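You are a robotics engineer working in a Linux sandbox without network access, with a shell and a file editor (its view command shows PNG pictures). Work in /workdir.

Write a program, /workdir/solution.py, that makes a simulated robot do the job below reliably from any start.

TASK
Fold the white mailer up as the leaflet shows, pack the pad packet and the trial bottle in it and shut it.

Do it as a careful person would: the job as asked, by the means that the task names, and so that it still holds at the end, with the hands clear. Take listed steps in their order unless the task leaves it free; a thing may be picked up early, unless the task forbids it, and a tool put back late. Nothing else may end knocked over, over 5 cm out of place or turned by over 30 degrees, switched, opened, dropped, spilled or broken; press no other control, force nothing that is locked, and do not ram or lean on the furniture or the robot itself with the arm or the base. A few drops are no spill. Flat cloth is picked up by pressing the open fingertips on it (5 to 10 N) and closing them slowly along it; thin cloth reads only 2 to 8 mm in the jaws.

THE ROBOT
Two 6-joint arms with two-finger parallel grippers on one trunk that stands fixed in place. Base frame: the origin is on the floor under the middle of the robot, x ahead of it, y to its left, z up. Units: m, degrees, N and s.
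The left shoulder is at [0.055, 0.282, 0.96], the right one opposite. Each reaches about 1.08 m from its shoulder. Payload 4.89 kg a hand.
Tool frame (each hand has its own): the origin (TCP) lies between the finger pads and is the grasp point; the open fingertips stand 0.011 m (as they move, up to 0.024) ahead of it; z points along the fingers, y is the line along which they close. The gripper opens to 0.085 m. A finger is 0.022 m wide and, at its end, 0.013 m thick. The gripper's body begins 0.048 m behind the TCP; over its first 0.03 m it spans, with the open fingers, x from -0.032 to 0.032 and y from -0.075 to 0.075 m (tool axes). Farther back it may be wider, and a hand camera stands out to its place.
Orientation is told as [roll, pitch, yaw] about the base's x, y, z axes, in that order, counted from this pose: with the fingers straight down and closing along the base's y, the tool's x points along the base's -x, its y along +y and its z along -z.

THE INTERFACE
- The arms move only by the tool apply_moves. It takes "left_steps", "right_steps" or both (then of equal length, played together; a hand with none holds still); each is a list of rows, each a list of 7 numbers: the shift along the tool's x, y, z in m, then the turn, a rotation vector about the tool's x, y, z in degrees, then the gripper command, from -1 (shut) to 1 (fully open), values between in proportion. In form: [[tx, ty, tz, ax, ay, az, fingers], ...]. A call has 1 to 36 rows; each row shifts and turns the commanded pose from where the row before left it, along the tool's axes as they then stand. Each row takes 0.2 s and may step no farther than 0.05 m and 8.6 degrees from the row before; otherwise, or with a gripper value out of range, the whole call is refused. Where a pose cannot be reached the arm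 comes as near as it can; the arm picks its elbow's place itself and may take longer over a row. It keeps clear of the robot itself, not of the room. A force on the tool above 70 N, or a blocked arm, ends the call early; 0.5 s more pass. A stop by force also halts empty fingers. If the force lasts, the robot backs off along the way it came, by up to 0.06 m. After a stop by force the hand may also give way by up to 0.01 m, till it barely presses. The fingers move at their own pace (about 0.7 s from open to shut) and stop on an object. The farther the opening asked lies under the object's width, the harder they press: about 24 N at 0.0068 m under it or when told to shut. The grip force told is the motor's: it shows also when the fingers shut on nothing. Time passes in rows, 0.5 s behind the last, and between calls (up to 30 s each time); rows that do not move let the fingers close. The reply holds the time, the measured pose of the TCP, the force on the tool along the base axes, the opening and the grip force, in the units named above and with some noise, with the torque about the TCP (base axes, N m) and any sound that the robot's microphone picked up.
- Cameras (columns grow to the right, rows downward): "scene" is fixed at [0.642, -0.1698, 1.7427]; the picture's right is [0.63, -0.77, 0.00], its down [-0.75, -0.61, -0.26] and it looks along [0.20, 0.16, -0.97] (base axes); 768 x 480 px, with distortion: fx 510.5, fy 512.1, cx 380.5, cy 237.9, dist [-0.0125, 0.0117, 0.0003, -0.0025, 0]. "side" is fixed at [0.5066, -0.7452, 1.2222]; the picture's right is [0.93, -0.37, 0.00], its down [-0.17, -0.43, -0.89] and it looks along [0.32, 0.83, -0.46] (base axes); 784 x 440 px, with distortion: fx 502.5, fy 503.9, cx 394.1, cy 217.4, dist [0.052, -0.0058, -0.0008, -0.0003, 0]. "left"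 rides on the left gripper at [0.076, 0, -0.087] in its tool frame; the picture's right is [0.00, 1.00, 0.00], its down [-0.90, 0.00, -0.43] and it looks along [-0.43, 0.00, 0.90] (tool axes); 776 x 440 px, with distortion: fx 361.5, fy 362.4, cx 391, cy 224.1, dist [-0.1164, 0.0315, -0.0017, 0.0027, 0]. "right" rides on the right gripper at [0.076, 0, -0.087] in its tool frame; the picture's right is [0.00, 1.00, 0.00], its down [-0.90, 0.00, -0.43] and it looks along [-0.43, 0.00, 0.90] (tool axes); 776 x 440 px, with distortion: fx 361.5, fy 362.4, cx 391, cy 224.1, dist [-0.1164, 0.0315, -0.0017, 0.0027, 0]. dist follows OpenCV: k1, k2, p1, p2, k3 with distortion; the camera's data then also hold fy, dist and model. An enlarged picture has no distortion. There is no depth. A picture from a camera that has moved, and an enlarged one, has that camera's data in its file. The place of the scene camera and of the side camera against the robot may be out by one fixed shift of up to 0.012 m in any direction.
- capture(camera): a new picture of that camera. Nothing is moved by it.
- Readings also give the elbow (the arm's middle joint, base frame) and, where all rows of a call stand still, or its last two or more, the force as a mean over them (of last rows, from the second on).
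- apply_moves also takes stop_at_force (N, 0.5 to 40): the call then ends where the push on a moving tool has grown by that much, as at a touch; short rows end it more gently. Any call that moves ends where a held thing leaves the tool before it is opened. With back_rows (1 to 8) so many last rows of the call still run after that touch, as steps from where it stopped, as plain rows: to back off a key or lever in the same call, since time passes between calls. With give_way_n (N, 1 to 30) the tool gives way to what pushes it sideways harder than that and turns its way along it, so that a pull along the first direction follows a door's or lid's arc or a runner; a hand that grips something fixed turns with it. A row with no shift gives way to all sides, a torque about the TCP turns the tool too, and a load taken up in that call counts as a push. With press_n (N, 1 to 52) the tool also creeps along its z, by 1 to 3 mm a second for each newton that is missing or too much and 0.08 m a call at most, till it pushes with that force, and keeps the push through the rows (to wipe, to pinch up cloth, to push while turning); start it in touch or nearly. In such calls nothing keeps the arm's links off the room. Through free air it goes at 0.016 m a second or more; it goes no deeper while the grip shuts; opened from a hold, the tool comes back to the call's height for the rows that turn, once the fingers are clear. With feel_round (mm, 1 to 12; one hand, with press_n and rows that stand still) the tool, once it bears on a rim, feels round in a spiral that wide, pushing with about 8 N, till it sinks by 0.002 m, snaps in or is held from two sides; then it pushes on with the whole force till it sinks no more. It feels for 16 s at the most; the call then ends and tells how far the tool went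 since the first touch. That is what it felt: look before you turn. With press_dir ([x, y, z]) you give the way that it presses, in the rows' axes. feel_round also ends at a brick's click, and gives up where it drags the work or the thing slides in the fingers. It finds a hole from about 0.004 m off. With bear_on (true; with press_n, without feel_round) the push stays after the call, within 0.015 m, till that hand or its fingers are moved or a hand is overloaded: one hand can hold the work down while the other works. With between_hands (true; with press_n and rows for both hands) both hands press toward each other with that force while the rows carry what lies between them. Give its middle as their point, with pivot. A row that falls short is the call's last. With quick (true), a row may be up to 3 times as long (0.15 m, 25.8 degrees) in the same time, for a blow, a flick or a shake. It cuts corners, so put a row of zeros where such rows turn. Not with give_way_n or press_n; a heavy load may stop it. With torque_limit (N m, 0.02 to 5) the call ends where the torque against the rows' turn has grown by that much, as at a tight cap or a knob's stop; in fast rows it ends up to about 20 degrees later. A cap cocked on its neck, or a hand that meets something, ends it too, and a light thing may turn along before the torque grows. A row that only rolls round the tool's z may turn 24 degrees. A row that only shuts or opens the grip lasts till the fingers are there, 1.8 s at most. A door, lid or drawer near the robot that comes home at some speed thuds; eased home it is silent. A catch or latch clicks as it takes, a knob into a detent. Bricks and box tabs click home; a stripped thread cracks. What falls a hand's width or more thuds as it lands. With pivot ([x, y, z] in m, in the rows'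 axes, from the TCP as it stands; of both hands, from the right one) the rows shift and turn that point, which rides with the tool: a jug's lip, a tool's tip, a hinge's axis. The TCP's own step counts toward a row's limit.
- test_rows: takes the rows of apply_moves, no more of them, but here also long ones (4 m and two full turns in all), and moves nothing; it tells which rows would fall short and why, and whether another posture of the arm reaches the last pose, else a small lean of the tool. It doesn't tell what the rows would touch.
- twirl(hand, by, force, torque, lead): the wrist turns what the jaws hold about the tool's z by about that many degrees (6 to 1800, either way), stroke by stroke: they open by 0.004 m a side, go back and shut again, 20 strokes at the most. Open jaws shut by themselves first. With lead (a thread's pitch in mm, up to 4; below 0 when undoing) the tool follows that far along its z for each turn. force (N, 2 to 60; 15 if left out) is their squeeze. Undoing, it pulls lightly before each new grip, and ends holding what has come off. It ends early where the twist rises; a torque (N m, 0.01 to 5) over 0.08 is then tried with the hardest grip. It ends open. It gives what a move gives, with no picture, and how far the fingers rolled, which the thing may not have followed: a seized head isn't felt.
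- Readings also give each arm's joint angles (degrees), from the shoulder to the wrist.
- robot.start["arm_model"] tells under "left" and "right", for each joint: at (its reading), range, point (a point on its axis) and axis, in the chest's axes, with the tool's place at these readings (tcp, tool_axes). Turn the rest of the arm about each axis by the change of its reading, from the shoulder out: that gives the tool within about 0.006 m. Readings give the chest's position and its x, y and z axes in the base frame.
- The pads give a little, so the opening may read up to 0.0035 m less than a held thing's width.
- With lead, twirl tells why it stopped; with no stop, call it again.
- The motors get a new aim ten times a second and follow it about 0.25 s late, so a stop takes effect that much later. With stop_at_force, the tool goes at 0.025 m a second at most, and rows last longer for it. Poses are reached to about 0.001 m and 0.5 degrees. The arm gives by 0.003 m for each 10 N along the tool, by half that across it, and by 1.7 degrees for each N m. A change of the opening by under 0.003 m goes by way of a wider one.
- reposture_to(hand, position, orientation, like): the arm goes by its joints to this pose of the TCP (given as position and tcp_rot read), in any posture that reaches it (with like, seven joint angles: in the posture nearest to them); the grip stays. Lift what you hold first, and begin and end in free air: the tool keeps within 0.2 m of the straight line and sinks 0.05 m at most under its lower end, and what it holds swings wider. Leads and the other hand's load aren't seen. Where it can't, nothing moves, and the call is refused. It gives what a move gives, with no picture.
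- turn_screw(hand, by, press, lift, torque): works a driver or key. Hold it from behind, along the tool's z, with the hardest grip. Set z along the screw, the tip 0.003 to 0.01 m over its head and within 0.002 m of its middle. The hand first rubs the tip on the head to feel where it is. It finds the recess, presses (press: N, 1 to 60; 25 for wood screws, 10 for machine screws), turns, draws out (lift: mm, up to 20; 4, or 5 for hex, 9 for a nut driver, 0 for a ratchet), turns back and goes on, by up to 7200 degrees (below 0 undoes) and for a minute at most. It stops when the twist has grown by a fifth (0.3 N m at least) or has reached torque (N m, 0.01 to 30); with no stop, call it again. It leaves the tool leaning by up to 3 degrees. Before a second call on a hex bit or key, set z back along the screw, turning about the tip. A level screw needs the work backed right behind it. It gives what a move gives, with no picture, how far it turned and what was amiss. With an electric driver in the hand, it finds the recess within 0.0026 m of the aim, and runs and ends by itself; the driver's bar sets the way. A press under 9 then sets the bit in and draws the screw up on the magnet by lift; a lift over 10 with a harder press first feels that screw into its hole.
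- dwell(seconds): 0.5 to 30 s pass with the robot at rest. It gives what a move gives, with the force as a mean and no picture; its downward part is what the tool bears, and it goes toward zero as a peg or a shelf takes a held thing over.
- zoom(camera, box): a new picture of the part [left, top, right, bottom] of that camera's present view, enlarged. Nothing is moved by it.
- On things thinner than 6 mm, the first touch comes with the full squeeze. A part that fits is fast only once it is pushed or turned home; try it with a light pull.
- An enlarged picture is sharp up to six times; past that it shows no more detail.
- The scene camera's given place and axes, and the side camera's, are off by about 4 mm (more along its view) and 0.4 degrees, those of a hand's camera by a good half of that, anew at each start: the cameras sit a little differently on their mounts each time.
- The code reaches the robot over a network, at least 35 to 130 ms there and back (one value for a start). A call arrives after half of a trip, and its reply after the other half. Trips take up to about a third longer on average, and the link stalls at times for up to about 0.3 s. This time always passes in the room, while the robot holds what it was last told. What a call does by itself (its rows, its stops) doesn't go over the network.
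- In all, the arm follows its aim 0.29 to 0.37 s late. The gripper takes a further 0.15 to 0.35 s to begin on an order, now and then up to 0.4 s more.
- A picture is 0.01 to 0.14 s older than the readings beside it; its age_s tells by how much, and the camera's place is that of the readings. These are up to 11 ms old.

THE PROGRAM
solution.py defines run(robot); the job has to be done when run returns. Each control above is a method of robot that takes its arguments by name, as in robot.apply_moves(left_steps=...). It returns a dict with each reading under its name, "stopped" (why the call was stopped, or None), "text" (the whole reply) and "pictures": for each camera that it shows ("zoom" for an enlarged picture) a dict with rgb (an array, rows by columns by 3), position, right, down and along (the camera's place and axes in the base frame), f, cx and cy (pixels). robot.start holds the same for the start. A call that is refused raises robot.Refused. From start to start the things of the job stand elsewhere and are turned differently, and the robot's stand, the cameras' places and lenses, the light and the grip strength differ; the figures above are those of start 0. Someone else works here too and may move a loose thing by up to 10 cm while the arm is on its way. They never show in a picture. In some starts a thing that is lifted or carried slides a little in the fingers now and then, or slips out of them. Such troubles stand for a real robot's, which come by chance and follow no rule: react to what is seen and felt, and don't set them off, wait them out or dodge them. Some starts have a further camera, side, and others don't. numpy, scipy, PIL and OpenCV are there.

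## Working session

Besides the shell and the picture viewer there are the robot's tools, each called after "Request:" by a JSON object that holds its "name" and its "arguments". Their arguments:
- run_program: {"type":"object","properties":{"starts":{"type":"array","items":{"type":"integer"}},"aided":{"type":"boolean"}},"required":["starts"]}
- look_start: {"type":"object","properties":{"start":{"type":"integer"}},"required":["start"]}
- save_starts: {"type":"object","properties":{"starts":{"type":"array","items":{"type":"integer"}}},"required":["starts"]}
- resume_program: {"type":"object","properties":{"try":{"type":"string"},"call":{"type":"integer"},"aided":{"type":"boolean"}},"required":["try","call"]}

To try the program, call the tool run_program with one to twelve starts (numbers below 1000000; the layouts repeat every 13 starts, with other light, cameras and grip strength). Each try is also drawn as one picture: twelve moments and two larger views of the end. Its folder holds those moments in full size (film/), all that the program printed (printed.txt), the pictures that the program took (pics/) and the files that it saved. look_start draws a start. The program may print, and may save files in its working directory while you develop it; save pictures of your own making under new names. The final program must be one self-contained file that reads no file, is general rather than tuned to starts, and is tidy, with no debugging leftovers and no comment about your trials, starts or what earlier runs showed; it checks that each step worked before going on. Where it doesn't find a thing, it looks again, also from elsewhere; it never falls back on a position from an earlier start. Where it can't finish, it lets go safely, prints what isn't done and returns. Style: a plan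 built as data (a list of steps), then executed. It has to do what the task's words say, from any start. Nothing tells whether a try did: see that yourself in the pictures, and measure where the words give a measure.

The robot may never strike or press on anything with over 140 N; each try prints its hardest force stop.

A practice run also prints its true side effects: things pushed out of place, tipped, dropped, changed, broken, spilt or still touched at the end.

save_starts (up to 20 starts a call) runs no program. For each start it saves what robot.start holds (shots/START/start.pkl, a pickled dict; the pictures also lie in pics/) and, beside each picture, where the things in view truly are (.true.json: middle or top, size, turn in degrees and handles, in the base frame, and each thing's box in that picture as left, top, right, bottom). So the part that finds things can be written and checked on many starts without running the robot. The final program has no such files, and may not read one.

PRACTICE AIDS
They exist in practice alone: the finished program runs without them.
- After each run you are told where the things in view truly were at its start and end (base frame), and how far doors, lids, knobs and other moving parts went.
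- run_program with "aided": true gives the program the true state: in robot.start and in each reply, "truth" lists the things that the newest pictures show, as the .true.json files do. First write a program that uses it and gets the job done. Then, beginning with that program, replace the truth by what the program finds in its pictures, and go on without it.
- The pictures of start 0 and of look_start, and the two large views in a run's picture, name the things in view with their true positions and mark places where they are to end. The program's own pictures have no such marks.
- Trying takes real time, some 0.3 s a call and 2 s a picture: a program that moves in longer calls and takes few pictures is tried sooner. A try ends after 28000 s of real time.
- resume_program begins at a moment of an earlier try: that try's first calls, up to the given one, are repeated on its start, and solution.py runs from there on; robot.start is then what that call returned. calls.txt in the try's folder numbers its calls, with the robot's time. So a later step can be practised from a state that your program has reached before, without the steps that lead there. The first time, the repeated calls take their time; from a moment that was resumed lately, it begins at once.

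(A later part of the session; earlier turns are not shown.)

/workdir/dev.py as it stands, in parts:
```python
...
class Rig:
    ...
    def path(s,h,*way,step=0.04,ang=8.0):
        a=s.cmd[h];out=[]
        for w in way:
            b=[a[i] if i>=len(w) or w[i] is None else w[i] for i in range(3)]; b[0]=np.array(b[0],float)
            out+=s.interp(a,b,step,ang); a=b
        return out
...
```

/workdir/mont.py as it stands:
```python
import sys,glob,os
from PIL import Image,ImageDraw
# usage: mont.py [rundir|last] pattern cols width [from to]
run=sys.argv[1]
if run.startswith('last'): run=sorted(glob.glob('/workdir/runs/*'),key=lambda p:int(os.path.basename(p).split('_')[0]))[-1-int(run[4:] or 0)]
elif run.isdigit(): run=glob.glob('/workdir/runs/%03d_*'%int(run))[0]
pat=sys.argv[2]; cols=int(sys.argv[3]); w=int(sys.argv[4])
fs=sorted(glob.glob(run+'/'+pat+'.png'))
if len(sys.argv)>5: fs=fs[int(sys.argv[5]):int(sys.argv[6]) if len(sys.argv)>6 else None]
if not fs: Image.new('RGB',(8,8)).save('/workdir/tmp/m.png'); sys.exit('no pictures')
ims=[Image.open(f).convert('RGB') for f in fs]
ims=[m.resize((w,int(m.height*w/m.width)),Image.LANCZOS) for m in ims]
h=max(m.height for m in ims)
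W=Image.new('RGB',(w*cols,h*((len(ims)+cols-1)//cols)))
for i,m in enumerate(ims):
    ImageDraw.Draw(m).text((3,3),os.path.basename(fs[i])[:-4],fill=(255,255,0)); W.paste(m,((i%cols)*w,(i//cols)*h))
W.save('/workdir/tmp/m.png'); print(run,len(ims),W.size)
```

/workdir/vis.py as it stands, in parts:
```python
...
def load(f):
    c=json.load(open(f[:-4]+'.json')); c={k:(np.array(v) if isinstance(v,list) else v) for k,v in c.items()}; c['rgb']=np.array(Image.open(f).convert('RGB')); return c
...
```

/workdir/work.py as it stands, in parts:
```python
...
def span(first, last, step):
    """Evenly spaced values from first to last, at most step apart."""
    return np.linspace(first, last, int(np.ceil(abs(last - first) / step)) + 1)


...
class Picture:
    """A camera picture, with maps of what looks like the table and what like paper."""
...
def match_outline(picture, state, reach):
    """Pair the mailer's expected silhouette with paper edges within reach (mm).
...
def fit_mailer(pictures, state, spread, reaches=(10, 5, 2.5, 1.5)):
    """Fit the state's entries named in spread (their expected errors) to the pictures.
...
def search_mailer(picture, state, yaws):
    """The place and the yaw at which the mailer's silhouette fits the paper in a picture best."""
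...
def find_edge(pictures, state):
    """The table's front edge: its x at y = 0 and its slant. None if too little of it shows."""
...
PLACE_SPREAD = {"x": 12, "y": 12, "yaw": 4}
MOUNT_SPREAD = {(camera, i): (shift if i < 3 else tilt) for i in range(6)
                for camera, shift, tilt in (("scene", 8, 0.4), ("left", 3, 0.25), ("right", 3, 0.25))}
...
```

Request:
{"name": "run_program", "arguments": {"starts": [1000,1001,1002,1003,1004,1005,1006,1007,1008,1009,1010,1011]}}

```text
start 1000: the program ran to its end; ended at 610 s after 325 calls; force stops 0; side effects: none; picture: runs/062_start1000/film.png
truly, at the start (base frame, m): white mailer middle [0.801, -0.044, 0.741], turned -2.0 degrees; pad packet middle [0.707, 0.445, 0.749], turned 67.0 degrees; white mailer inside top [0.801, -0.04, 0.742], turned -2.0 degrees; trial bottle middle [0.753, -0.217, 0.75], turned -82.0 degrees; white mailer left lid wing middle [0.707, 0.131, 0.741], turned to 0.0 degrees (shut 90.0, open 0.0); white mailer left front ear middle [0.691, -0.123, 0.741], turned to -0.0 degrees (shut 90.0, open 0.0); white mailer left inner wall middle [0.615, -0.036, 0.741], turned to -0.0 degrees (shut 90.0, open 0.0); white mailer left wall top middle [0.649, -0.038, 0.741], turned to -0.0 degrees (shut 90.0, open 0.0); white mailer left outer wall middle [0.683, -0.039, 0.741], turned to -0.0 degrees (shut 90.0, open 0.0); white mailer tuck flap middle [0.811, 0.207, 0.741], turned to -0.0 degrees (shut 90.0, open 0.0); white mailer left back ear middle [0.698, 0.044, 0.741], turned to 0.0 degrees (shut 90.0, open 0.0); white mailer front wall middle [0.797, -0.129, 0.741], turned to 0.0 degrees (shut 90.0, open 0.0); white mailer lid middle [0.808, 0.126, 0.741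], turned to -0.0 degrees (shut 90.0, open 0.0); white mailer back wall middle [0.804, 0.041, 0.741], turned to -0.0 degrees (shut 90.0, open 0.0); white mailer right front ear middle [0.904, -0.132, 0.741], turned to -0.0 degrees (shut 90.0, open 0.0); white mailer right lid wing middle [0.909, 0.122, 0.741], turned to 0.0 degrees (shut 90.0, open 0.0)
truly, at the end (base frame, m): white mailer middle [0.685, -0.001, 0.741], turned -91.0 degrees; pad packet middle [0.689, 0.033, 0.751], turned 0.0 degrees; white mailer inside top [0.689, -0.001, 0.742], turned -91.0 degrees; trial bottle middle [0.688, -0.04, 0.752], turned -3.0 degrees
truly, parts that move: white mailer left lid wing turns from 90 (shut) to 0 (open) degrees: 0 at the start, 0 to 107.2 on the way, 88.7 at the end; white mailer left front ear turns from 90 (shut) to 0 (open) degrees: -0 at the start, -0 to 162.8 on the way, 89.5 at the end; white mailer left inner wall turns from 90 (shut) to 0 (open) degrees: -0 at the start, -0 to 105.9 on the way, 91.4 at the end; white mailer left wall top turns from 90 (shut) to 0 (open) degrees: -0 at the start, -0 to 103.9 on the way, 88.3 at the end; white mailer left outer wall turns from 90 (shut) to 0 (open) degrees: -0 at the start, -0 to 90.4 on the way, 89.6 at the end; white mailer tuck flap turns from 90 (shut) to 0 (open) degrees: -0 at the start, -0 to 115.4 on the way, 88.2 at the end; white mailer left back ear turns from 90 (shut) to 0 (open) degrees: 0 at the start, 0 to 161.1 on the way, 89.5 at the end; white mailer front wall turns from 90 (shut) to 0 (open) degrees: 0 at the start, -68.6 to 90 on the way, 88.3 at the end
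The mailer is folded, packed and shut.

start 1001: the program ran to its end; ended at 602 s after 331 calls; force stops 0; side effects: none; picture: runs/062_start1001/film.png
truly, at the start (base frame, m): white mailer middle [0.729, -0.036, 0.741], turned -55.0 degrees; pad packet middle [0.858, 0.331, 0.749], turned 96.0 degrees; white mailer inside top [0.732, -0.034, 0.742], turned -55.0 degrees; trial bottle middle [0.777, -0.315, 0.75], turned 146.0 degrees; white mailer right front ear middle [0.721, -0.172, 0.741], turned to -0.0 degrees (shut 90.0, open 0.0); white mailer front wall middle [0.659, -0.085, 0.741], turned to 0.0 degrees (shut 90.0, open 0.0); white mailer left lid wing middle [0.811, 0.144, 0.741], turned to 0.0 degrees (shut 90.0, open 0.0); white mailer left inner wall middle [0.623, 0.117, 0.741], turned to -0.0 degrees (shut 90.0, open 0.0); white mailer left back ear middle [0.737, 0.099, 0.741], turned to 0.0 degrees (shut 90.0, open 0.0); white mailer left wall top middle [0.642, 0.089, 0.741], turned to -0.0 degrees (shut 90.0, open 0.0); white mailer left front ear middle [0.599, 0.004, 0.741], turned to -0.0 degrees (shut 90.0, open 0.0); white mailer right outer wall middle [0.796, -0.133, 0.741], turned to -0.0 degrees (shut 90.0, open 0.0); white mailer right wall top middle [0.815, -0.162, 0.741], turned to 0.0 degrees (shut 90.0, open 0.0); white mailer left outer wall middle [0.662, 0.061, 0.741], turned to -0.0 degrees (shut 90.0, open 0.0); white mailer right inner wall middle [0.835, -0.189, 0.741], turned to 0.0 degrees (shut 90.0, open 0.0); white mailer lid middle [0.869, 0.06, 0.741], turned to -0.0 degrees (shut 90.0, open 0.0)
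truly, at the end (base frame, m): white mailer middle [0.683, 0.003, 0.741], turned -92.0 degrees; pad packet middle [0.685, 0.036, 0.751], turned 178.0 degrees; white mailer inside top [0.687, 0.003, 0.742], turned -92.0 degrees; trial bottle middle [0.683, -0.035, 0.752], turned 175.0 degrees
truly, parts that move: white mailer right front ear turns from 90 (shut) to 0 (open) degrees: -0 at the start, -0 to 160.7 on the way, 89.5 at the end; white mailer front wall turns from 90 (shut) to 0 (open) degrees: 0 at the start, -66.1 to 90.3 on the way, 88.7 at the end; white mailer left lid wing turns from 90 (shut) to 0 (open) degrees: 0 at the start, 0 to 109.1 on the way, 88.7 at the end; white mailer left inner wall turns from 90 (shut) to 0 (open) degrees: -0 at the start, -0 to 106.4 on the way, 90.8 at the end; white mailer left back ear turns from 90 (shut) to 0 (open) degrees: 0 at the start, 0 to 160.7 on the way, 89.5 at the end; white mailer left wall top turns from 90 (shut) to 0 (open) degrees: -0 at the start, -0 to 103.9 on the way, 88.9 at the end; white mailer left front ear turns from 90 (shut) to 0 (open) degrees: -0 at the start, -0 to 164.7 on the way, 89.5 at the end; white mailer right outer wall turns from 90 (shut) to 0 (open) degrees: -0 at the start, -3.2 to 90.4 on the way, 89.6 at the end
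The mailer is folded, packed and shut.

start 1002: the program ran to its end; ended at 620 s after 334 calls; force stops 0; side effects: none; picture: runs/062_start1002/film.png
truly, at the start (base frame, m): white mailer middle [0.768, -0.103, 0.741], turned -130.0 degrees; pad packet middle [0.708, 0.136, 0.749], turned 163.0 degrees; white mailer inside top [0.771, -0.106, 0.742], turned -130.0 degrees; trial bottle middle [0.752, -0.415, 0.75], turned -88.0 degrees; white mailer right inner wall middle [0.648, -0.246, 0.741], turned to 0.0 degrees (shut 90.0, open 0.0); white mailer right wall top middle [0.67, -0.22, 0.741], turned to 0.0 degrees (shut 90.0, open 0.0); white mailer right back ear middle [0.763, -0.239, 0.741], turned to 0.0 degrees (shut 90.0, open 0.0); white mailer right outer wall middle [0.692, -0.194, 0.741], turned to -0.0 degrees (shut 90.0, open 0.0); white mailer right lid wing middle [0.833, -0.291, 0.741], turned to 0.0 degrees (shut 90.0, open 0.0); white mailer right front ear middle [0.635, -0.131, 0.741], turned to -0.0 degrees (shut 90.0, open 0.0); white mailer front wall middle [0.702, -0.049, 0.741], turned to 0.0 degrees (shut 90.0, open 0.0); white mailer left front ear middle [0.772, 0.033, 0.741], turned to -0.0 degrees (shut 90.0, open 0.0); white mailer back wall middle [0.833, -0.158, 0.741], turned to -0.0 degrees (shut 90.0, open 0.0); white mailer lid middle [0.898, -0.212, 0.741], turned to -0.0 degrees (shut 90.0, open 0.0)
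truly, at the end (base frame, m): white mailer middle [0.685, 0.001, 0.741], turned -93.0 degrees; pad packet middle [0.687, 0.036, 0.751], turned 178.0 degrees; white mailer inside top [0.689, 0.001, 0.742], turned -93.0 degrees; trial bottle middle [0.686, -0.038, 0.752], turned -2.0 degrees
truly, parts that move: white mailer right inner wall turns from 90 (shut) to 0 (open) degrees: 0 at the start, 0 to 106.2 on the way, 91.3 at the end; white mailer right wall top turns from 90 (shut) to 0 (open) degrees: 0 at the start, 0 to 103.9 on the way, 88 at the end; white mailer right back ear turns from 90 (shut) to 0 (open) degrees: 0 at the start, -4 to 163.1 on the way, 89.5 at the end; white mailer right outer wall turns from 90 (shut) to 0 (open) degrees: -0 at the start, -3.9 to 90.4 on the way, 89.6 at the end; white mailer right lid wing turns from 90 (shut) to 0 (open) degrees: 0 at the start, 0 to 172 on the way, 89.1 at the end; white mailer right front ear turns from 90 (shut) to 0 (open) degrees: -0 at the start, -0 to 160.2 on the way, 89.5 at the end; white mailer front wall turns from 90 (shut) to 0 (open) degrees: 0 at the start, -67.3 to 89.9 on the way, 87.6 at the end; white mailer left front ear turns from 90 (shut) to 0 (open) degrees: -0 at the start, -0 to 163.1 on the way, 89.5 at the end
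The mailer is folded, packed and shut.

start 1003: the program ran to its end; ended at 605 s after 332 calls; force stops 0; side effects: none; picture: runs/062_start1003/film.png
truly, at the start (base frame, m): white mailer middle [0.828, -0.017, 0.741], turned 51.0 degrees; pad packet middle [0.726, 0.37, 0.749], turned -160.0 degrees; white mailer inside top [0.825, -0.014, 0.742], turned 51.0 degrees; trial bottle middle [0.856, -0.351, 0.75], turned 33.0 degrees; white mailer tuck flap middle [0.633, 0.141, 0.741], turned to -0.0 degrees (shut 90.0, open 0.0); white mailer right lid wing middle [0.759, 0.17, 0.741], turned to 0.0 degrees (shut 90.0, open 0.0); white mailer lid middle [0.696, 0.09, 0.741], turned to -0.0 degrees (shut 90.0, open 0.0); white mailer left lid wing middle [0.631, 0.012, 0.741], turned to 0.0 degrees (shut 90.0, open 0.0); white mailer right back ear middle [0.83, 0.119, 0.741], turned to 0.0 degrees (shut 90.0, open 0.0); white mailer back wall middle [0.761, 0.037, 0.741], turned to -0.0 degrees (shut 90.0, open 0.0)
truly, at the end (base frame, m): white mailer middle [0.685, 0.002, 0.741], turned -92.0 degrees; pad packet middle [0.688, 0.036, 0.751], turned 179.0 degrees; white mailer inside top [0.689, 0.002, 0.742], turned -92.0 degrees; trial bottle middle [0.684, -0.037, 0.752], turned -2.0 degrees
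truly, parts that move: white mailer tuck flap turns from 90 (shut) to 0 (open) degrees: -0 at the start, -0 to 116.4 on the way, 89.6 at the end; white mailer right lid wing turns from 90 (shut) to 0 (open) degrees: 0 at the start, 0 to 172 on the way, 90.7 at the end; white mailer lid turns from 90 (shut) to 0 (open) degrees: -0 at the start, -0.7 to 90 on the way, 90 at the end; white mailer left lid wing turns from 90 (shut) to 0 (open) degrees: 0 at the start, 0 to 99 on the way, 88.6 at the end; white mailer right back ear turns from 90 (shut) to 0 (open) degrees: 0 at the start, -4.4 to 162.9 on the way, 89.5 at the end; white mailer back wall turns from 90 (shut) to 0 (open) degrees: -0 at the start, -0.1 to 145.7 on the way, 91.2 at the end; white mailer left inner wall turns from 90 (shut) to 0 (open) degrees: 0 at the start, -0.1 to 105.7 on the way, 90.9 at the end; white mailer left wall top turns from 90 (shut) to 0 (open) degrees: 0 at the start, 0 to 104 on the way, 88.9 at the end
The mailer is folded, packed and shut.

start 1004: the program ran to its end; ended at 644 s after 349 calls; force stops 0; side effects: none; picture: runs/062_start1004/film.png
truly, at the start (base frame, m): white mailer middle [0.757, -0.059, 0.741], turned -69.0 degrees; pad packet middle [0.81, 0.25, 0.749], turned -168.0 degrees; white mailer inside top [0.76, -0.057, 0.742], turned -69.0 degrees; trial bottle middle [0.771, -0.323, 0.75], turned -167.0 degrees; white mailer left inner wall middle [0.691, 0.115, 0.741], turned to 0.0 degrees (shut 90.0, open 0.0); white mailer left wall top middle [0.703, 0.084, 0.741], turned to 0.0 degrees (shut 90.0, open 0.0); white mailer right front ear middle [0.716, -0.188, 0.741], turned to -0.0 degrees (shut 90.0, open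 0.0); white mailer right inner wall middle [0.823, -0.232, 0.741], turned to 0.0 degrees (shut 90.0, open 0.0); white mailer left outer wall middle [0.715, 0.052, 0.741], turned to -0.0 degrees (shut 90.0, open 0.0); white mailer right wall top middle [0.811, -0.201, 0.741], turned to 0.0 degrees (shut 90.0, open 0.0); white mailer left front ear middle [0.64, 0.012, 0.741], turned to -0.0 degrees (shut 90.0, open 0.0); white mailer left back ear middle [0.797, 0.071, 0.741], turned to 0.0 degrees (shut 90.0, open 0.0); white mailer right outer wall middle [0.799, -0.169, 0.741], turned to -0.0 degrees (shut 90.0, open 0.0); white mailer left lid wing middle [0.88, 0.097, 0.741], turned to 0.0 degrees (shut 90.0, open 0.0); white mailer front wall middle [0.677, -0.089, 0.741], turned to 0.0 degrees (shut 90.0, open 0.0); white mailer back wall middle [0.837, -0.028, 0.741], turned to -0.0 degrees (shut 90.0, open 0.0)
truly, at the end (base frame, m): white mailer middle [0.688, -0.001, 0.741], turned -95.0 degrees; pad packet middle [0.693, 0.033, 0.751], turned 176.0 degrees; white mailer inside top [0.692, -0.002, 0.742], turned -95.0 degrees; trial bottle middle [0.688, -0.04, 0.752], turned 173.0 degrees
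truly, parts that move: white mailer left inner wall turns from 90 (shut) to 0 (open) degrees: 0 at the start, 0 to 105.5 on the way, 91.5 at the end; white mailer left wall top turns from 90 (shut) to 0 (open) degrees: 0 at the start, 0 to 103.7 on the way, 88.2 at the end; white mailer right front ear turns from 90 (shut) to 0 (open) degrees: -0 at the start, -0 to 162.9 on the way, 89.5 at the end; white mailer right inner wall turns from 90 (shut) to 0 (open) degrees: 0 at the start, 0 to 106.3 on the way, 91.6 at the end; white mailer left outer wall turns from 90 (shut) to 0 (open) degrees: -0 at the start, -0 to 90.4 on the way, 89.6 at the end; white mailer right wall top turns from 90 (shut) to 0 (open) degrees: 0 at the start, 0 to 103.8 on the way, 87.8 at the end; white mailer left front ear turns from 90 (shut) to 0 (open) degrees: -0 at the start, -0 to 162.8 on the way, 89.5 at the end; white mailer left back ear turns from 90 (shut) to 0 (open) degrees: 0 at the start, 0 to 161.1 on the way, 89.5 at the end
The mailer is folded, packed and shut.

start 1005: the program ran to its end; ended at 638 s after 354 calls; force stops 0; side effects: none; picture: runs/062_start1005/film.png
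truly, at the start (base frame, m): white mailer middle [0.749, 0.106, 0.741], turned -92.0 degrees; pad packet middle [0.916, 0.352, 0.749], turned -1.0 degrees; white mailer inside top [0.753, 0.106, 0.742], turned -92.0 degrees; trial bottle middle [0.661, -0.228, 0.75], turned -73.0 degrees; white mailer right inner wall middle [0.743, -0.08, 0.741], turned to 0.0 degrees (shut 90.0, open 0.0); white mailer right front ear middle [0.662, 0.002, 0.741], turned to -0.0 degrees (shut 90.0, open 0.0); white mailer left front ear middle [0.668, 0.216, 0.741], turned to -0.0 degrees (shut 90.0, open 0.0); white mailer right wall top middle [0.744, -0.046, 0.741], turned to 0.0 degrees (shut 90.0, open 0.0); white mailer left inner wall middle [0.755, 0.292, 0.741], turned to 0.0 degrees (shut 90.0, open 0.0); white mailer right outer wall middle [0.745, -0.012, 0.741], turned to -0.0 degrees (shut 90.0, open 0.0); white mailer left wall top middle [0.754, 0.259, 0.741], turned to 0.0 degrees (shut 90.0, open 0.0); white mailer left outer wall middle [0.753, 0.224, 0.741], turned to -0.0 degrees (shut 90.0, open 0.0); white mailer front wall middle [0.664, 0.109, 0.741], turned to 0.0 degrees (shut 90.0, open 0.0); white mailer right back ear middle [0.829, -0.003, 0.741], turned to 0.0 degrees (shut 90.0, open 0.0); white mailer left back ear middle [0.836, 0.211, 0.741], turned to 0.0 degrees (shut 90.0, open 0.0)
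truly, at the end (base frame, m): white mailer middle [0.685, 0.001, 0.741], turned -93.0 degrees; pad packet middle [0.689, 0.033, 0.751], turned -2.0 degrees; white mailer inside top [0.689, 0.001, 0.742], turned -93.0 degrees; trial bottle middle [0.683, -0.037, 0.752], turned -3.0 degrees
truly, parts that move: white mailer right inner wall turns from 90 (shut) to 0 (open) degrees: 0 at the start, -0.1 to 106.1 on the way, 90.9 at the end; white mailer right front ear turns from 90 (shut) to 0 (open) degrees: -0 at the start, -0 to 163.6 on the way, 89.5 at the end; white mailer left front ear turns from 90 (shut) to 0 (open) degrees: -0 at the start, -0 to 165.7 on the way, 89.5 at the end; white mailer right wall top turns from 90 (shut) to 0 (open) degrees: 0 at the start, 0 to 104.1 on the way, 88.4 at the end; white mailer left inner wall turns from 90 (shut) to 0 (open) degrees: 0 at the start, 0 to 107.1 on the way, 90.2 at the end; white mailer right outer wall turns from 90 (shut) to 0 (open) degrees: -0 at the start, -3.7 to 90.4 on the way, 89.6 at the end; white mailer left wall top turns from 90 (shut) to 0 (open) degrees: 0 at the start, 0 to 104 on the way, 89.6 at the end; white mailer left outer wall turns from 90 (shut) to 0 (open) degrees: -0 at the start, -0 to 90.5 on the way, 89.6 at the end
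The mailer is folded, packed and shut.

start 1006: the program ran to its end; ended at 634 s after 340 calls; force stops 0; side effects: none; picture: runs/062_start1006/film.png
truly, at the start (base frame, m): white mailer middle [0.802, -0.09, 0.741], turned 42.0 degrees; pad packet middle [0.775, 0.238, 0.749], turned -36.0 degrees; white mailer inside top [0.799, -0.087, 0.742], turned 42.0 degrees; trial bottle middle [0.985, -0.239, 0.75], turned -35.0 degrees; white mailer left inner wall middle [0.663, -0.214, 0.741], turned to -0.0 degrees (shut 90.0, open 0.0); white mailer left wall top middle [0.688, -0.191, 0.741], turned to -0.0 degrees (shut 90.0, open 0.0); white mailer left outer wall middle [0.714, -0.168, 0.741], turned to -0.0 degrees (shut 90.0, open 0.0); white mailer left front ear middle [0.778, -0.224, 0.741], turned to -0.0 degrees (shut 90.0, open 0.0); white mailer tuck flap middle [0.635, 0.098, 0.741], turned to -0.0 degrees (shut 90.0, open 0.0); white mailer left back ear middle [0.666, -0.099, 0.741], turned to 0.0 degrees (shut 90.0, open 0.0); white mailer lid middle [0.689, 0.037, 0.741], turned to -0.0 degrees (shut 90.0, open 0.0); white mailer left lid wing middle [0.613, -0.03, 0.741], turned to 0.0 degrees (shut 90.0, open 0.0); white mailer right lid wing middle [0.764, 0.105, 0.741], turned to 0.0 degrees (shut 90.0, open 0.0); white mailer front wall middle [0.858, -0.154, 0.741], turned to 0.0 degrees (shut 90.0, open 0.0); white mailer back wall middle [0.745, -0.026, 0.741], turned to -0.0 degrees (shut 90.0, open 0.0); white mailer right back ear middle [0.826, 0.044, 0.741], turned to 0.0 degrees (shut 90.0, open 0.0)
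truly, at the end (base frame, m): white mailer middle [0.735, 0.007, 0.741], turned -91.0 degrees; pad packet middle [0.736, 0.043, 0.751], turned 0.0 degrees; white mailer inside top [0.739, 0.006, 0.742], turned -91.0 degrees; trial bottle middle [0.734, -0.031, 0.752], turned 0.0 degrees
truly, parts that move: white mailer left inner wall turns from 90 (shut) to 0 (open) degrees: -0 at the start, -0 to 105.4 on the way, 91 at the end; white mailer left wall top turns from 90 (shut) to 0 (open) degrees: -0 at the start, -0 to 103.3 on the way, 88.8 at the end; white mailer left outer wall turns from 90 (shut) to 0 (open) degrees: -0 at the start, -0.1 to 90.4 on the way, 89.6 at the end; white mailer left front ear turns from 90 (shut) to 0 (open) degrees: -0 at the start, -0 to 163 on the way, 89.5 at the end; white mailer tuck flap turns from 90 (shut) to 0 (open) degrees: -0 at the start, -0 to 117.4 on the way, 88.9 at the end; white mailer left back ear turns from 90 (shut) to 0 (open) degrees: 0 at the start, 0 to 160.1 on the way, 89.5 at the end; white mailer lid turns from 90 (shut) to 0 (open) degrees: -0 at the start, -0.5 to 90.5 on the way, 90.5 at the end; white mailer left lid wing turns from 90 (shut) to 0 (open) degrees: 0 at the start, 0 to 98.6 on the way, 88.7 at the end
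The mailer is folded, packed and shut.

start 1007: the program ran to its end; ended at 21 s after 20 calls; force stops 0; side effects: none; picture: runs/062_start1007/film.png
truly, at the start (base frame, m): white mailer middle [0.787, 0.079, 0.741], turned -67.0 degrees; pad packet middle [0.725, 0.424, 0.749], turned 166.0 degrees; white mailer inside top [0.791, 0.08, 0.742], turned -67.0 degrees; trial bottle middle [0.794, -0.194, 0.75], turned -30.0 degrees; white mailer left inner wall middle [0.714, 0.25, 0.741], turned to 0.0 degrees (shut 90.0, open 0.0); white mailer left wall top middle [0.727, 0.219, 0.741], turned to 0.0 degrees (shut 90.0, open 0.0); white mailer left outer wall middle [0.741, 0.187, 0.741], turned to -0.0 degrees (shut 90.0, open 0.0); white mailer left back ear middle [0.822, 0.21, 0.741], turned to 0.0 degrees (shut 90.0, open 0.0); white mailer left front ear middle [0.668, 0.144, 0.741], turned to -0.0 degrees (shut 90.0, open 0.0); white mailer left lid wing middle [0.904, 0.24, 0.741], turned to 0.0 degrees (shut 90.0, open 0.0); white mailer right front ear middle [0.753, -0.053, 0.741], turned to -0.0 degrees (shut 90.0, open 0.0); white mailer back wall middle [0.866, 0.113, 0.741], turned to -0.0 degrees (shut 90.0, open 0.0); white mailer front wall middle [0.709, 0.045, 0.741], turned to 0.0 degrees (shut 90.0, open 0.0); white mailer lid middle [0.943, 0.146, 0.741], turned to -0.0 degrees (shut 90.0, open 0.0); white mailer right wall top middle [0.847, -0.061, 0.741], turned to 0.0 degrees (shut 90.0, open 0.0); white mailer right outer wall middle [0.834, -0.03, 0.741], turned to -0.0 degrees (shut 90.0, open 0.0)
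truly, at the end (base frame, m): white mailer middle [0.787, 0.079, 0.741], turned -67.0 degrees; pad packet middle [0.725, 0.424, 0.749], turned 166.0 degrees; white mailer inside top [0.791, 0.08, 0.742], turned -67.0 degrees; trial bottle middle [0.794, -0.194, 0.75], turned -30.0 degrees; white mailer left inner wall middle [0.714, 0.25, 0.741], turned to 0.0 degrees (shut 90.0, open 0.0)
truly, parts that move: white mailer left inner wall turns from 90 (shut) to 0 (open) degrees: 0 at the start, 0 to 0 on the way, 0 at the end; white mailer left wall top turns from 90 (shut) to 0 (open) degrees: 0 at the start, 0 to 0 on the way, 0 at the end; white mailer left outer wall turns from 90 (shut) to 0 (open) degrees: -0 at the start, -0 to -0 on the way, -0 at the end; white mailer left back ear turns from 90 (shut) to 0 (open) degrees: 0 at the start, 0 to 0 on the way, 0 at the end; white mailer left front ear turns from 90 (shut) to 0 (open) degrees: -0 at the start, -0 to -0 on the way, -0 at the end; white mailer left lid wing turns from 90 (shut) to 0 (open) degrees: 0 at the start, 0 to 0 on the way, 0 at the end; white mailer right front ear turns from 90 (shut) to 0 (open) degrees: -0 at the start, -0 to -0 on the way, -0 at the end; white mailer back wall turns from 90 (shut) to 0 (open) degrees: -0 at the start, -0 to -0 on the way, -0 at the end
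Could not calibrate the cameras: the mailer is not seen in the shape it should have.
Not done: calibrate the cameras; put the pad packet out of the way; put the trial bottle out of the way; lay the blank ready and grasp its front wall; raise the front and back walls; fold the left back ear in; fold the left front ear in; draw the box to the table's edge; fold and lock the left side wall; change hands; fold the right back ear in; fold the right front ear in; fold and lock the right side wall; stand the box on the table; pack the pad packet; pack the trial bottle; steady the box at the right; crease the left wing; let go of the right wall; steady the box at the left; crease the right wing; take hold of the lid; let go of the left wall; tuck the wings in; crease the flap; let go of the lid; set the right wing square; tuck the flap in; press the lid shut; take the hands away

start 1008: the program ran to its end; ended at 619 s after 323 calls; force stops 0; side effects: none; picture: runs/062_start1008/film.png
truly, at the start (base frame, m): white mailer middle [0.73, -0.014, 0.741], turned -75.0 degrees; pad packet middle [0.825, 0.251, 0.749], turned -54.0 degrees; white mailer inside top [0.734, -0.013, 0.742], turned -75.0 degrees; trial bottle middle [0.737, -0.279, 0.75], turned 171.0 degrees; white mailer right front ear middle [0.678, -0.14, 0.741], turned to -0.0 degrees (shut 90.0, open 0.0); white mailer right inner wall middle [0.78, -0.194, 0.741], turned to 0.0 degrees (shut 90.0, open 0.0); white mailer right wall top middle [0.771, -0.161, 0.741], turned to 0.0 degrees (shut 90.0, open 0.0); white mailer right outer wall middle [0.762, -0.128, 0.741], turned to -0.0 degrees (shut 90.0, open 0.0); white mailer front wall middle [0.648, -0.037, 0.741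], turned to 0.0 degrees (shut 90.0, open 0.0); white mailer right back ear middle [0.84, -0.095, 0.741], turned to 0.0 degrees (shut 90.0, open 0.0); white mailer left front ear middle [0.621, 0.067, 0.741], turned to -0.0 degrees (shut 90.0, open 0.0); white mailer back wall middle [0.813, 0.009, 0.741], turned to -0.0 degrees (shut 90.0, open 0.0); white mailer right lid wing middle [0.922, -0.067, 0.741], turned to 0.0 degrees (shut 90.0, open 0.0); white mailer left outer wall middle [0.699, 0.1, 0.741], turned to -0.0 degrees (shut 90.0, open 0.0)
truly, at the end (base frame, m): white mailer middle [0.683, 0.004, 0.741], turned -91.0 degrees; pad packet middle [0.683, 0.039, 0.751], turned 0.0 degrees; white mailer inside top [0.687, 0.004, 0.742], turned -91.0 degrees; trial bottle middle [0.681, -0.033, 0.752], turned 178.0 degrees
truly, parts that move: white mailer right front ear turns from 90 (shut) to 0 (open) degrees: -0 at the start, -0 to 164.8 on the way, 89.5 at the end; white mailer right inner wall turns from 90 (shut) to 0 (open) degrees: 0 at the start, 0 to 106.2 on the way, 90.1 at the end; white mailer right wall top turns from 90 (shut) to 0 (open) degrees: 0 at the start, 0 to 103.9 on the way, 89.3 at the end; white mailer right outer wall turns from 90 (shut) to 0 (open) degrees: -0 at the start, -3.7 to 90.4 on the way, 89.6 at the end; white mailer front wall turns from 90 (shut) to 0 (open) degrees: 0 at the start, -68.3 to 90.4 on the way, 88.3 at the end; white mailer right back ear turns from 90 (shut) to 0 (open) degrees: 0 at the start, -4.7 to 161.5 on the way, 89.5 at the end; white mailer left front ear turns from 90 (shut) to 0 (open) degrees: -0 at the start, -0 to 160.4 on the way, 89.5 at the end; white mailer back wall turns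 from 90 (shut) to 0 (open) degrees: -0 at the start, -0 to 145.7 on the way, 90.4 at the end
The mailer is folded, packed and shut.

start 1009: the program ran to its end; ended at 596 s after 313 calls; force stops 0; side effects: none; picture: runs/062_start1009/film.png
truly, at the start (base frame, m): white mailer middle [0.748, -0.064, 0.741], turned -50.0 degrees; pad packet middle [0.856, 0.282, 0.749], turned 23.0 degrees; white mailer inside top [0.751, -0.062, 0.742], turned -50.0 degrees; trial bottle middle [0.78, -0.389, 0.75], turned -33.0 degrees; white mailer right front ear middle [0.751, -0.2, 0.741], turned to -0.0 degrees (shut 90.0, open 0.0); white mailer front wall middle [0.682, -0.118, 0.741], turned to 0.0 degrees (shut 90.0, open 0.0); white mailer left front ear middle [0.615, -0.035, 0.741], turned to -0.0 degrees (shut 90.0, open 0.0)
truly, at the end (base frame, m): white mailer middle [0.682, 0.003, 0.741], turned -92.0 degrees; pad packet middle [0.682, 0.037, 0.751], turned -2.0 degrees; white mailer inside top [0.686, 0.002, 0.742], turned -92.0 degrees; trial bottle middle [0.681, -0.034, 0.752], turned -3.0 degrees
truly, parts that move: white mailer right front ear turns from 90 (shut) to 0 (open) degrees: -0 at the start, -0 to 164.7 on the way, 89.5 at the end; white mailer front wall turns from 90 (shut) to 0 (open) degrees: 0 at the start, -68.8 to 89.8 on the way, 88.1 at the end; white mailer left front ear turns from 90 (shut) to 0 (open) degrees: -0 at the start, -0 to 160 on the way, 89.5 at the end; white mailer left inner wall turns from 90 (shut) to 0 (open) degrees: 0 at the start, 0 to 105.1 on the way, 91.6 at the end; white mailer left wall top turns from 90 (shut) to 0 (open) degrees: 0 at the start, 0 to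 100.8 on the way, 88.1 at the end; white mailer left back ear turns from 90 (shut) to 0 (open) degrees: 0 at the start, 0 to 160.9 on the way, 89.5 at the end; white mailer left outer wall turns from 90 (shut) to 0 (open) degrees: -0 at the start, -0 to 90.4 on the way, 89.6 at the end; white mailer right outer wall turns from 90 (shut) to 0 (open) degrees: -0 at the start, -3.3 to 90.4 on the way, 89.6 at the end
The mailer is folded, packed and shut.

start 1010: the program ran to its end; ended at 650 s after 335 calls; force stops 0; side effects: none; picture: runs/062_start1010/film.png
truly, at the start (base frame, m): white mailer middle [0.786, -0.057, 0.741], turned -117.0 degrees; pad packet middle [0.783, 0.223, 0.749], turned -80.0 degrees; white mailer inside top [0.79, -0.059, 0.742], turned -117.0 degrees; trial bottle middle [0.825, -0.472, 0.75], turned 46.0 degrees; white mailer right inner wall middle [0.702, -0.223, 0.741], turned to 0.0 degrees (shut 90.0, open 0.0); white mailer right wall top middle [0.717, -0.193, 0.741], turned to 0.0 degrees (shut 90.0, open 0.0); white mailer right outer wall middle [0.733, -0.162, 0.741], turned to -0.0 degrees (shut 90.0, open 0.0); white mailer right back ear middle [0.812, -0.191, 0.741], turned to 0.0 degrees (shut 90.0, open 0.0); white mailer right front ear middle [0.663, -0.114, 0.741], turned to -0.0 degrees (shut 90.0, open 0.0); white mailer left front ear middle [0.76, 0.076, 0.741], turned to -0.0 degrees (shut 90.0, open 0.0); white mailer right lid wing middle [0.892, -0.225, 0.741], turned to 0.0 degrees (shut 90.0, open 0.0); white mailer front wall middle [0.711, -0.018, 0.741], turned to 0.0 degrees (shut 90.0, open 0.0); white mailer left inner wall middle [0.871, 0.109, 0.741], turned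 to 0.0 degrees (shut 90.0, open 0.0); white mailer left wall top middle [0.856, 0.078, 0.741], turned to 0.0 degrees (shut 90.0, open 0.0); white mailer back wall middle [0.863, -0.096, 0.741], turned to -0.0 degrees (shut 90.0, open 0.0); white mailer left outer wall middle [0.84, 0.048, 0.741], turned to -0.0 degrees (shut 90.0, open 0.0)
truly, at the end (base frame, m): white mailer middle [0.734, 0.006, 0.741], turned -92.0 degrees; pad packet middle [0.736, 0.041, 0.751], turned -2.0 degrees; white mailer inside top [0.738, 0.006, 0.742], turned -92.0 degrees; trial bottle middle [0.735, -0.031, 0.752], turned -2.0 degrees
truly, parts that move: white mailer right inner wall turns from 90 (shut) to 0 (open) degrees: 0 at the start, 0 to 105.2 on the way, 90.3 at the end; white mailer right wall top turns from 90 (shut) to 0 (open) degrees: 0 at the start, -0.1 to 101.5 on the way, 89.1 at the end; white mailer right outer wall turns from 90 (shut) to 0 (open) degrees: -0 at the start, -4 to 90.4 on the way, 89.6 at the end; white mailer right back ear turns from 90 (shut) to 0 (open) degrees: 0 at the start, -2.8 to 162 on the way, 89.5 at the end; white mailer right front ear turns from 90 (shut) to 0 (open) degrees: -0 at the start, -0 to 160 on the way, 89.5 at the end; white mailer left front ear turns from 90 (shut) to 0 (open) degrees: -0 at the start, -0 to 164 on the way, 89.5 at the end; white mailer right lid wing turns from 90 (shut) to 0 (open) degrees: 0 at the start, 0 to 172 on the way, 89.1 at the end; white mailer front wall turns from 90 (shut) to 0 (open) degrees: 0 at the start, -64.2 to 90.7 on the way, 88.2 at the end
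The mailer is folded, packed and shut.

start 1011: the program ran to its end; ended at 616 s after 335 calls; force stops 0; side effects: none; picture: runs/062_start1011/film.png
truly, at the start (base frame, m): white mailer middle [0.854, -0.094, 0.741], turned 80.0 degrees; pad packet middle [0.965, 0.397, 0.749], turned 87.0 degrees; white mailer inside top [0.85, -0.094, 0.742], turned 80.0 degrees; trial bottle middle [0.8, -0.43, 0.75], turned 179.0 degrees; white mailer left lid wing middle [0.669, -0.166, 0.741], turned to 0.0 degrees (shut 90.0, open 0.0); white mailer right lid wing middle [0.703, 0.035, 0.741], turned to 0.0 degrees (shut 90.0, open 0.0); white mailer left back ear middle [0.753, -0.186, 0.741], turned to 0.0 degrees (shut 90.0, open 0.0); white mailer tuck flap middle [0.607, -0.052, 0.741], turned to -0.0 degrees (shut 90.0, open 0.0); white mailer left inner wall middle [0.823, -0.278, 0.741], turned to 0.0 degrees (shut 90.0, open 0.0); white mailer left wall top middle [0.828, -0.245, 0.741], turned to 0.0 degrees (shut 90.0, open 0.0); white mailer right back ear middle [0.79, 0.025, 0.741], turned to -0.0 degrees (shut 90.0, open 0.0); white mailer lid middle [0.687, -0.066, 0.741], turned to -0.0 degrees (shut 90.0, open 0.0); white mailer left outer wall middle [0.834, -0.211, 0.741], turned to -0.0 degrees (shut 90.0, open 0.0); white mailer back wall middle [0.77, -0.08, 0.741], turned to -0.0 degrees (shut 90.0, open 0.0); white mailer right inner wall middle [0.886, 0.089, 0.741], turned to 0.0 degrees (shut 90.0, open 0.0); white mailer right wall top middle [0.88, 0.056, 0.741], turned to 0.0 degrees (shut 90.0, open 0.0)
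truly, at the end (base frame, m): white mailer middle [0.763, 0.006, 0.741], turned -90.0 degrees; pad packet middle [0.762, 0.041, 0.751], turned 0.0 degrees; white mailer inside top [0.767, 0.006, 0.742], turned -90.0 degrees; trial bottle middle [0.763, -0.029, 0.752], turned 178.0 degrees
truly, parts that move: white mailer left lid wing turns from 90 (shut) to 0 (open) degrees: 0 at the start, 0 to 106.3 on the way, 88.7 at the end; white mailer right lid wing turns from 90 (shut) to 0 (open) degrees: 0 at the start, 0 to 172 on the way, 89.1 at the end; white mailer left back ear turns from 90 (shut) to 0 (open) degrees: 0 at the start, 0 to 160 on the way, 89.5 at the end; white mailer tuck flap turns from 90 (shut) to 0 (open) degrees: -0 at the start, -0 to 118.7 on the way, 88.8 at the end; white mailer left inner wall turns from 90 (shut) to 0 (open) degrees: 0 at the start, -0.1 to 106.8 on the way, 91.4 at the end; white mailer left wall top turns from 90 (shut) to 0 (open) degrees: 0 at the start, 0 to 104.1 on the way, 88.3 at the end; white mailer right back ear turns from 90 (shut) to 0 (open) degrees: -0 at the start, -3.9 to 160.8 on the way, 89.5 at the end; white mailer lid turns from 90 (shut) to 0 (open) degrees: -0 at the start, -0.2 to 90.7 on the way, 90.7 at the end
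The mailer is folded, packed and shut.
```

```bash
cd /workdir; cp solution.py solution_v62.py; ls runs/062_start1007/pics | grep png; python3 mont.py runs/062_start1007 'pics/*.png' 3 1500
```

```text
000_left.png
000_right.png
000_scene.png
000_side.png
002_scene.png
003_left.png
004_right.png
006_scene.png
007_left.png
008_right.png
010_scene.png
011_left.png
012_right.png
020_scene.png
021_left.png
022_right.pngno pictures
```

View /workdir/tmp/m.png

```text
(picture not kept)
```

```bash
cd /workdir; cat mont.py; python3 - <<'E'
from PIL import Image
import glob
F=sorted(glob.glob('/workdir/runs/062_start1007/pics/0*.png'))[4:13]
M=Image.new('RGB',(1500,3*300))
for i,f in enumerate(F): M.paste(Image.open(f).resize((500,300)),(i%3*500,i//3*300))
M.save('tmp/m.png')
E
```

```text
import sys,glob,os
from PIL import Image,ImageDraw
# usage: mont.py [rundir|last] pattern cols width [from to]
run=sys.argv[1]
if run.startswith('last'): run=sorted(glob.glob('/workdir/runs/*'),key=lambda p:int(os.path.basename(p).split('_')[0]))[-1-int(run[4:] or 0)]
elif run.isdigit(): run=glob.glob('/workdir/runs/%03d_*'%int(run))[0]
pat=sys.argv[2]; cols=int(sys.argv[3]); w=int(sys.argv[4])
fs=sorted(glob.glob(run+'/'+pat+'.png'))
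if len(sys.argv)>5: fs=fs[int(sys.argv[5]):int(sys.argv[6]) if len(sys.argv)>6 else None]
if not fs: Image.new('RGB',(8,8)).save('/workdir/tmp/m.png'); sys.exit('no pictures')
ims=[Image.open(f).convert('RGB') for f in fs]
ims=[m.resize((w,int(m.height*w/m.width)),Image.LANCZOS) for m in ims]
h=max(m.height for m in ims)
W=Image.new('RGB',(w*cols,h*((len(ims)+cols-1)//cols)))
for i,m in enumerate(ims):
    ImageDraw.Draw(m).text((3,3),os.path.basename(fs[i])[:-4],fill=(255,255,0)); W.paste(m,((i%cols)*w,(i//cols)*h))
W.save('/workdir/tmp/m.png'); print(run,len(ims),W.size)
```

View /workdir/tmp/m.png

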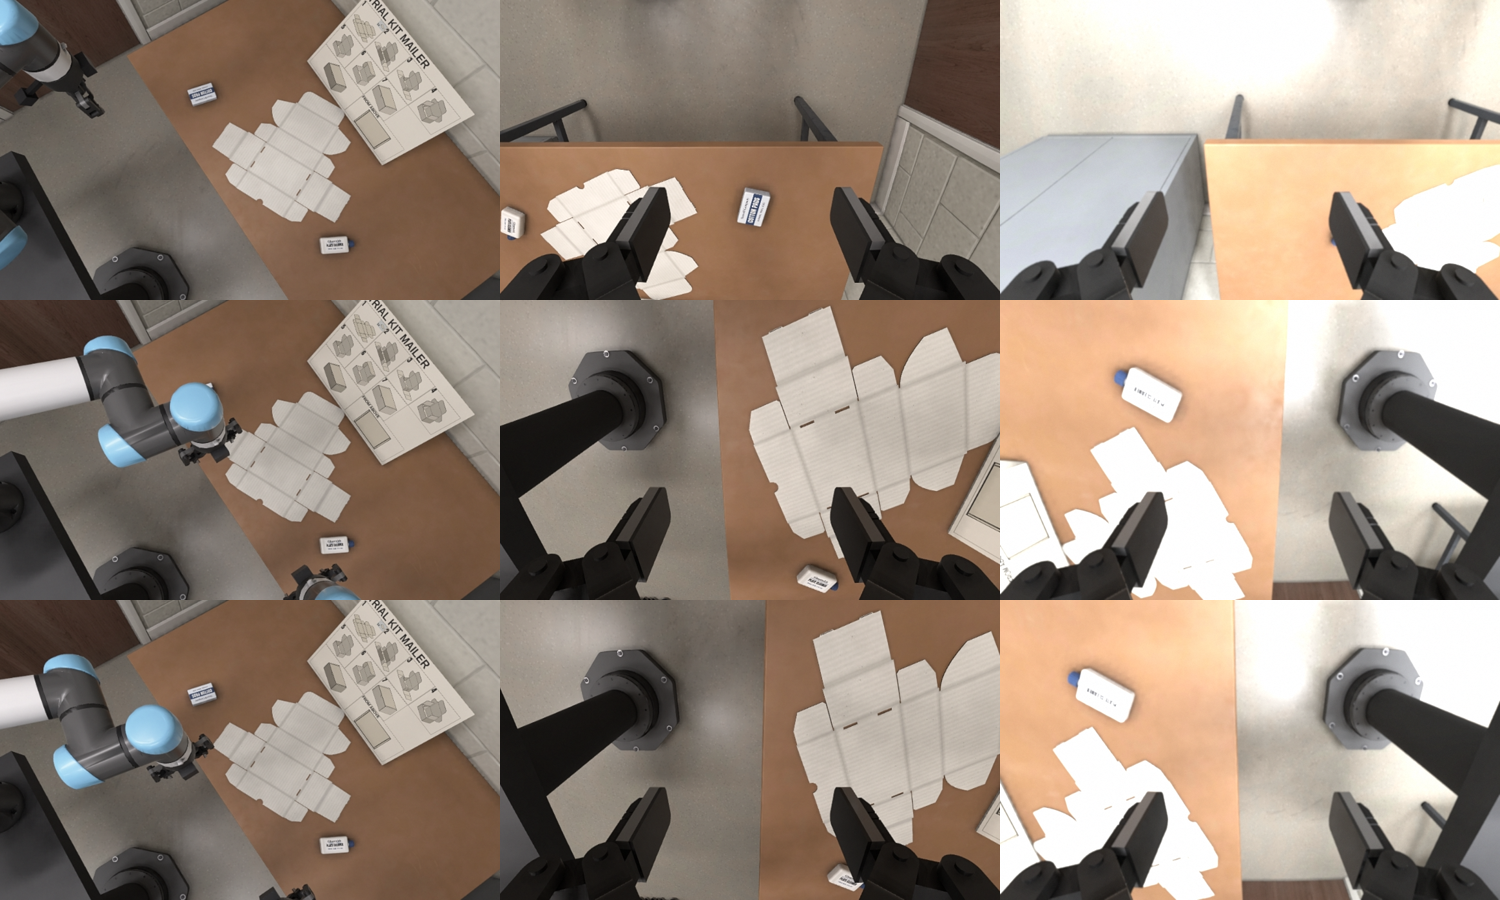

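```bash
cd /workdir; cat tmp/ov.py; cat > tmp/rp.py <<'E'
import sys,json,glob; sys.path.insert(0,'/workdir'); sys.path.insert(0,'/workdir/tmp')
from ov import *
from PIL import Image
def pic(run,n):
    f=glob.glob('/workdir/runs/%s/pics/%03d_*.png'%(run,n))[0]; d=json.load(open(f[:-4]+'.json')); d['rgb']=np.array(Image.open(f).convert('RGB'))
    return Picture(f[:-4].split('_')[-1],d)
E
cat > tmp/a.py <<'E'
from rp import *
np.set_printoptions(precision=2,suppress=True)
r='062_start1007'
P=[pic(r,n) for n in (2,3,4)]
s=search_mailer(P[0],{'x':0,'y':0,'z':740},span(-180,177,3))
s,q=fit_mailer(P,s,{**PLACE_SPREAD,**MOUNT_SPREAD,'z':10},(16,12,8,5,2.5,1.5)); print(q,{k:round(v,1) for k,v in s.items()},find_edge(P,s))
for ns in((2,3,4),(6,7,8),(10,11,12)):
    P=[pic(r,n) for n in ns]; s2,q=fit_mailer(P,s,PLACE_SPREAD); print(q,[round(s2[k],1) for k in('x','y','yaw')])
    for p in P:
        i,e,n,f=match_outline(p,s2,1.5); rgb=p.data['rgb']
        print('  ',p.camera,len(i),f.sum(),round(fit_mailer([p],s2,PLACE_SPREAD)[1],2),np.median(rgb[p.brown>0.9],0),(p.brown>0.9).mean().round(2))
E
cd tmp; python3 a.py; cat ../runs/062_start1007/pics/008_right.json | head -c 600
```

```text
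import sys,glob,json,pickle,os
sys.path.insert(0,'/workdir')
from work import *
from PIL import Image
def pic(f):
    d=json.load(open(f[:-4]+'.json')); d['rgb']=np.array(Image.open(f).convert('RGB'))
    return Picture(f[:-4].split('_')[-1],d)
def draw(p,state,crop=True,k=2):
    idx,edges,normals,found=match_outline(p,state,1.5)
    px=p.project(rim_points(p,place_panels(state))[0],state)
    im=cv2.resize(p.data['rgb'],None,fx=k,fy=k,interpolation=cv2.INTER_CUBIC)
    miss=abs(((px[idx]-edges)*normals).sum(1))
    for q,f,m in zip(px[idx],found,miss):
        cv2.circle(im,tuple(np.int32(q*k+k/2)),2,(0,255,0) if f and m<1.5 else (0,0,255) if f else (255,0,0),-1)
    if crop:
        a=np.clip(px.min(0)-25,0,None).astype(int)*k; b=(px.max(0)+25).astype(int)*k; im=im[a[1]:b[1],a[0]:b[0]]
    return im
def laststate():
    f=sorted(glob.glob('/workdir/states2/*.pkl'),key=os.path.getmtime)[-1]; return pickle.load(open(f,'rb'))[2]['state']
def side_by_side(ims,h=600):
    Image.fromarray(np.hstack([cv2.resize(m,(int(m.shape[1]*h/m.shape[0]),h)) for m in ims])).save('/workdir/tmp/m.png')
0.7784431137724551 {'x': np.float64(782.0), 'y': np.float64(74.7), 'z': np.float64(742.2), 'yaw': np.float64(-66.8), ('scene', 0): np.float64(-0.7), ('left', 0): np.float64(-2.9), ('right', 0): np.float64(3.2), ('scene', 1): np.float64(2.1), ('left', 1): np.float64(-1.7), ('right', 1): np.float64(2.0), ('scene', 2): np.float64(3.9), ('left', 2): np.float64(-0.7), ('right', 2): np.float64(0.4), ('scene', 3): np.float64(0.1), ('left', 3): np.float64(0.0), ('right', 3): np.float64(0.2), ('scene', 4): np.float64(0.1), ('left', 4): np.float64(0.2), ('right', 4): np.float64(-0.2), ('scene', 5): np.float64(0.3), ('left', 5): np.float64(0.1), ('right', 5): np.float64(-0.1)} (np.float64(578.0), np.float64(0.0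))
0.7798796216680998 [np.float64(782.0), np.float64(74.7), np.float64(-66.8)]
   scene 452 449 0.99 [120.  89.  67.] 0.37
   left 412 337 0.82 [149. 109.  80.] 0.32
   right 300 135 0.42 [255. 214. 165.] 0.2
0.43364928909952605 [np.float64(787.1), np.float64(76.4), np.float64(-66.6)]
   scene 451 429 0.92 [117.  86.  65.] 0.35
   left 421 283 0.9 [138. 101.  75.] 0.23
   right 389 340 0.74 [242. 187. 145.] 0.34
0.4290375203915171 [np.float64(786.6), np.float64(76.1), np.float64(-66.7)]
   scene 450 440 0.98 [119.  88.  67.] 0.38
   left 376 197 0.84 [134.  98.  73.] 0.2
   right 400 314 0.67 [242. 187. 145.] 0.31
{"position": [0.6411, -0.261, 1.087], "right": [-1.0, -0.0007, -0.0023], "down": [-0.0017, 0.9052, 0.425], "along": [0.0018, 0.425, -0.9052], "f": 361.5, "cx": 391.0, "cy": 224.1, "fy": 362.4, "dist": [-0.1164, 0.0315, -0.0017, 0.0027, 0], "model": "radial", "age_s": 0.104}
```

Request:
{"name": "save_starts", "arguments": {"starts": [200,201,202,203,204,205,206,207,208,209,210,211,212,213,214,215,216,217,218,219]}}

```text
shots/200: start.pkl, pics/000_scene.true.json, pics/000_right.true.json, pics/000_left.true.json, pics/000_side.true.json
shots/201: start.pkl, pics/000_scene.true.json, pics/000_right.true.json, pics/000_left.true.json, pics/000_side.true.json
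shots/202: start.pkl, pics/000_scene.true.json, pics/000_right.true.json, pics/000_left.true.json, pics/000_side.true.json
shots/203: start.pkl, pics/000_scene.true.json, pics/000_right.true.json, pics/000_left.true.json, pics/000_side.true.json
shots/204: start.pkl, pics/000_scene.true.json, pics/000_right.true.json, pics/000_left.true.json, pics/000_side.true.json
shots/205: start.pkl, pics/000_scene.true.json, pics/000_right.true.json, pics/000_left.true.json, pics/000_side.true.json
shots/206: start.pkl, pics/000_scene.true.json, pics/000_right.true.json, pics/000_left.true.json, pics/000_side.true.json
shots/207: start.pkl, pics/000_scene.true.json, pics/000_right.true.json, pics/000_left.true.json, pics/000_side.true.json
shots/208: start.pkl, pics/000_scene.true.json, pics/000_right.true.json, pics/000_left.true.json, pics/000_side.true.json
shots/209: start.pkl, pics/000_scene.true.json, pics/000_right.true.json, pics/000_left.true.json, pics/000_side.true.json
shots/210: start.pkl, pics/000_scene.true.json, pics/000_right.true.json, pics/000_left.true.json, pics/000_side.true.json
shots/211: start.pkl, pics/000_scene.true.json, pics/000_right.true.json, pics/000_left.true.json, pics/000_side.true.json
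shots/212: start.pkl, pics/000_scene.true.json, pics/000_right.true.json, pics/000_left.true.json, pics/000_side.true.json
shots/213: start.pkl, pics/000_scene.true.json, pics/000_right.true.json, pics/000_left.true.json, pics/000_side.true.json
shots/214: start.pkl, pics/000_scene.true.json, pics/000_right.true.json, pics/000_left.true.json, pics/000_side.true.json
shots/215: start.pkl, pics/000_scene.true.json, pics/000_right.true.json, pics/000_left.true.json, pics/000_side.true.json
shots/216: start.pkl, pics/000_scene.true.json, pics/000_right.true.json, pics/000_left.true.json, pics/000_side.true.json
shots/217: start.pkl, pics/000_scene.true.json, pics/000_right.true.json, pics/000_left.true.json, pics/000_side.true.json
shots/218: start.pkl, pics/000_scene.true.json, pics/000_right.true.json, pics/000_left.true.json, pics/000_side.true.json
shots/219: start.pkl, pics/000_scene.true.json, pics/000_right.true.json, pics/000_left.true.json, pics/000_side.true.json
```

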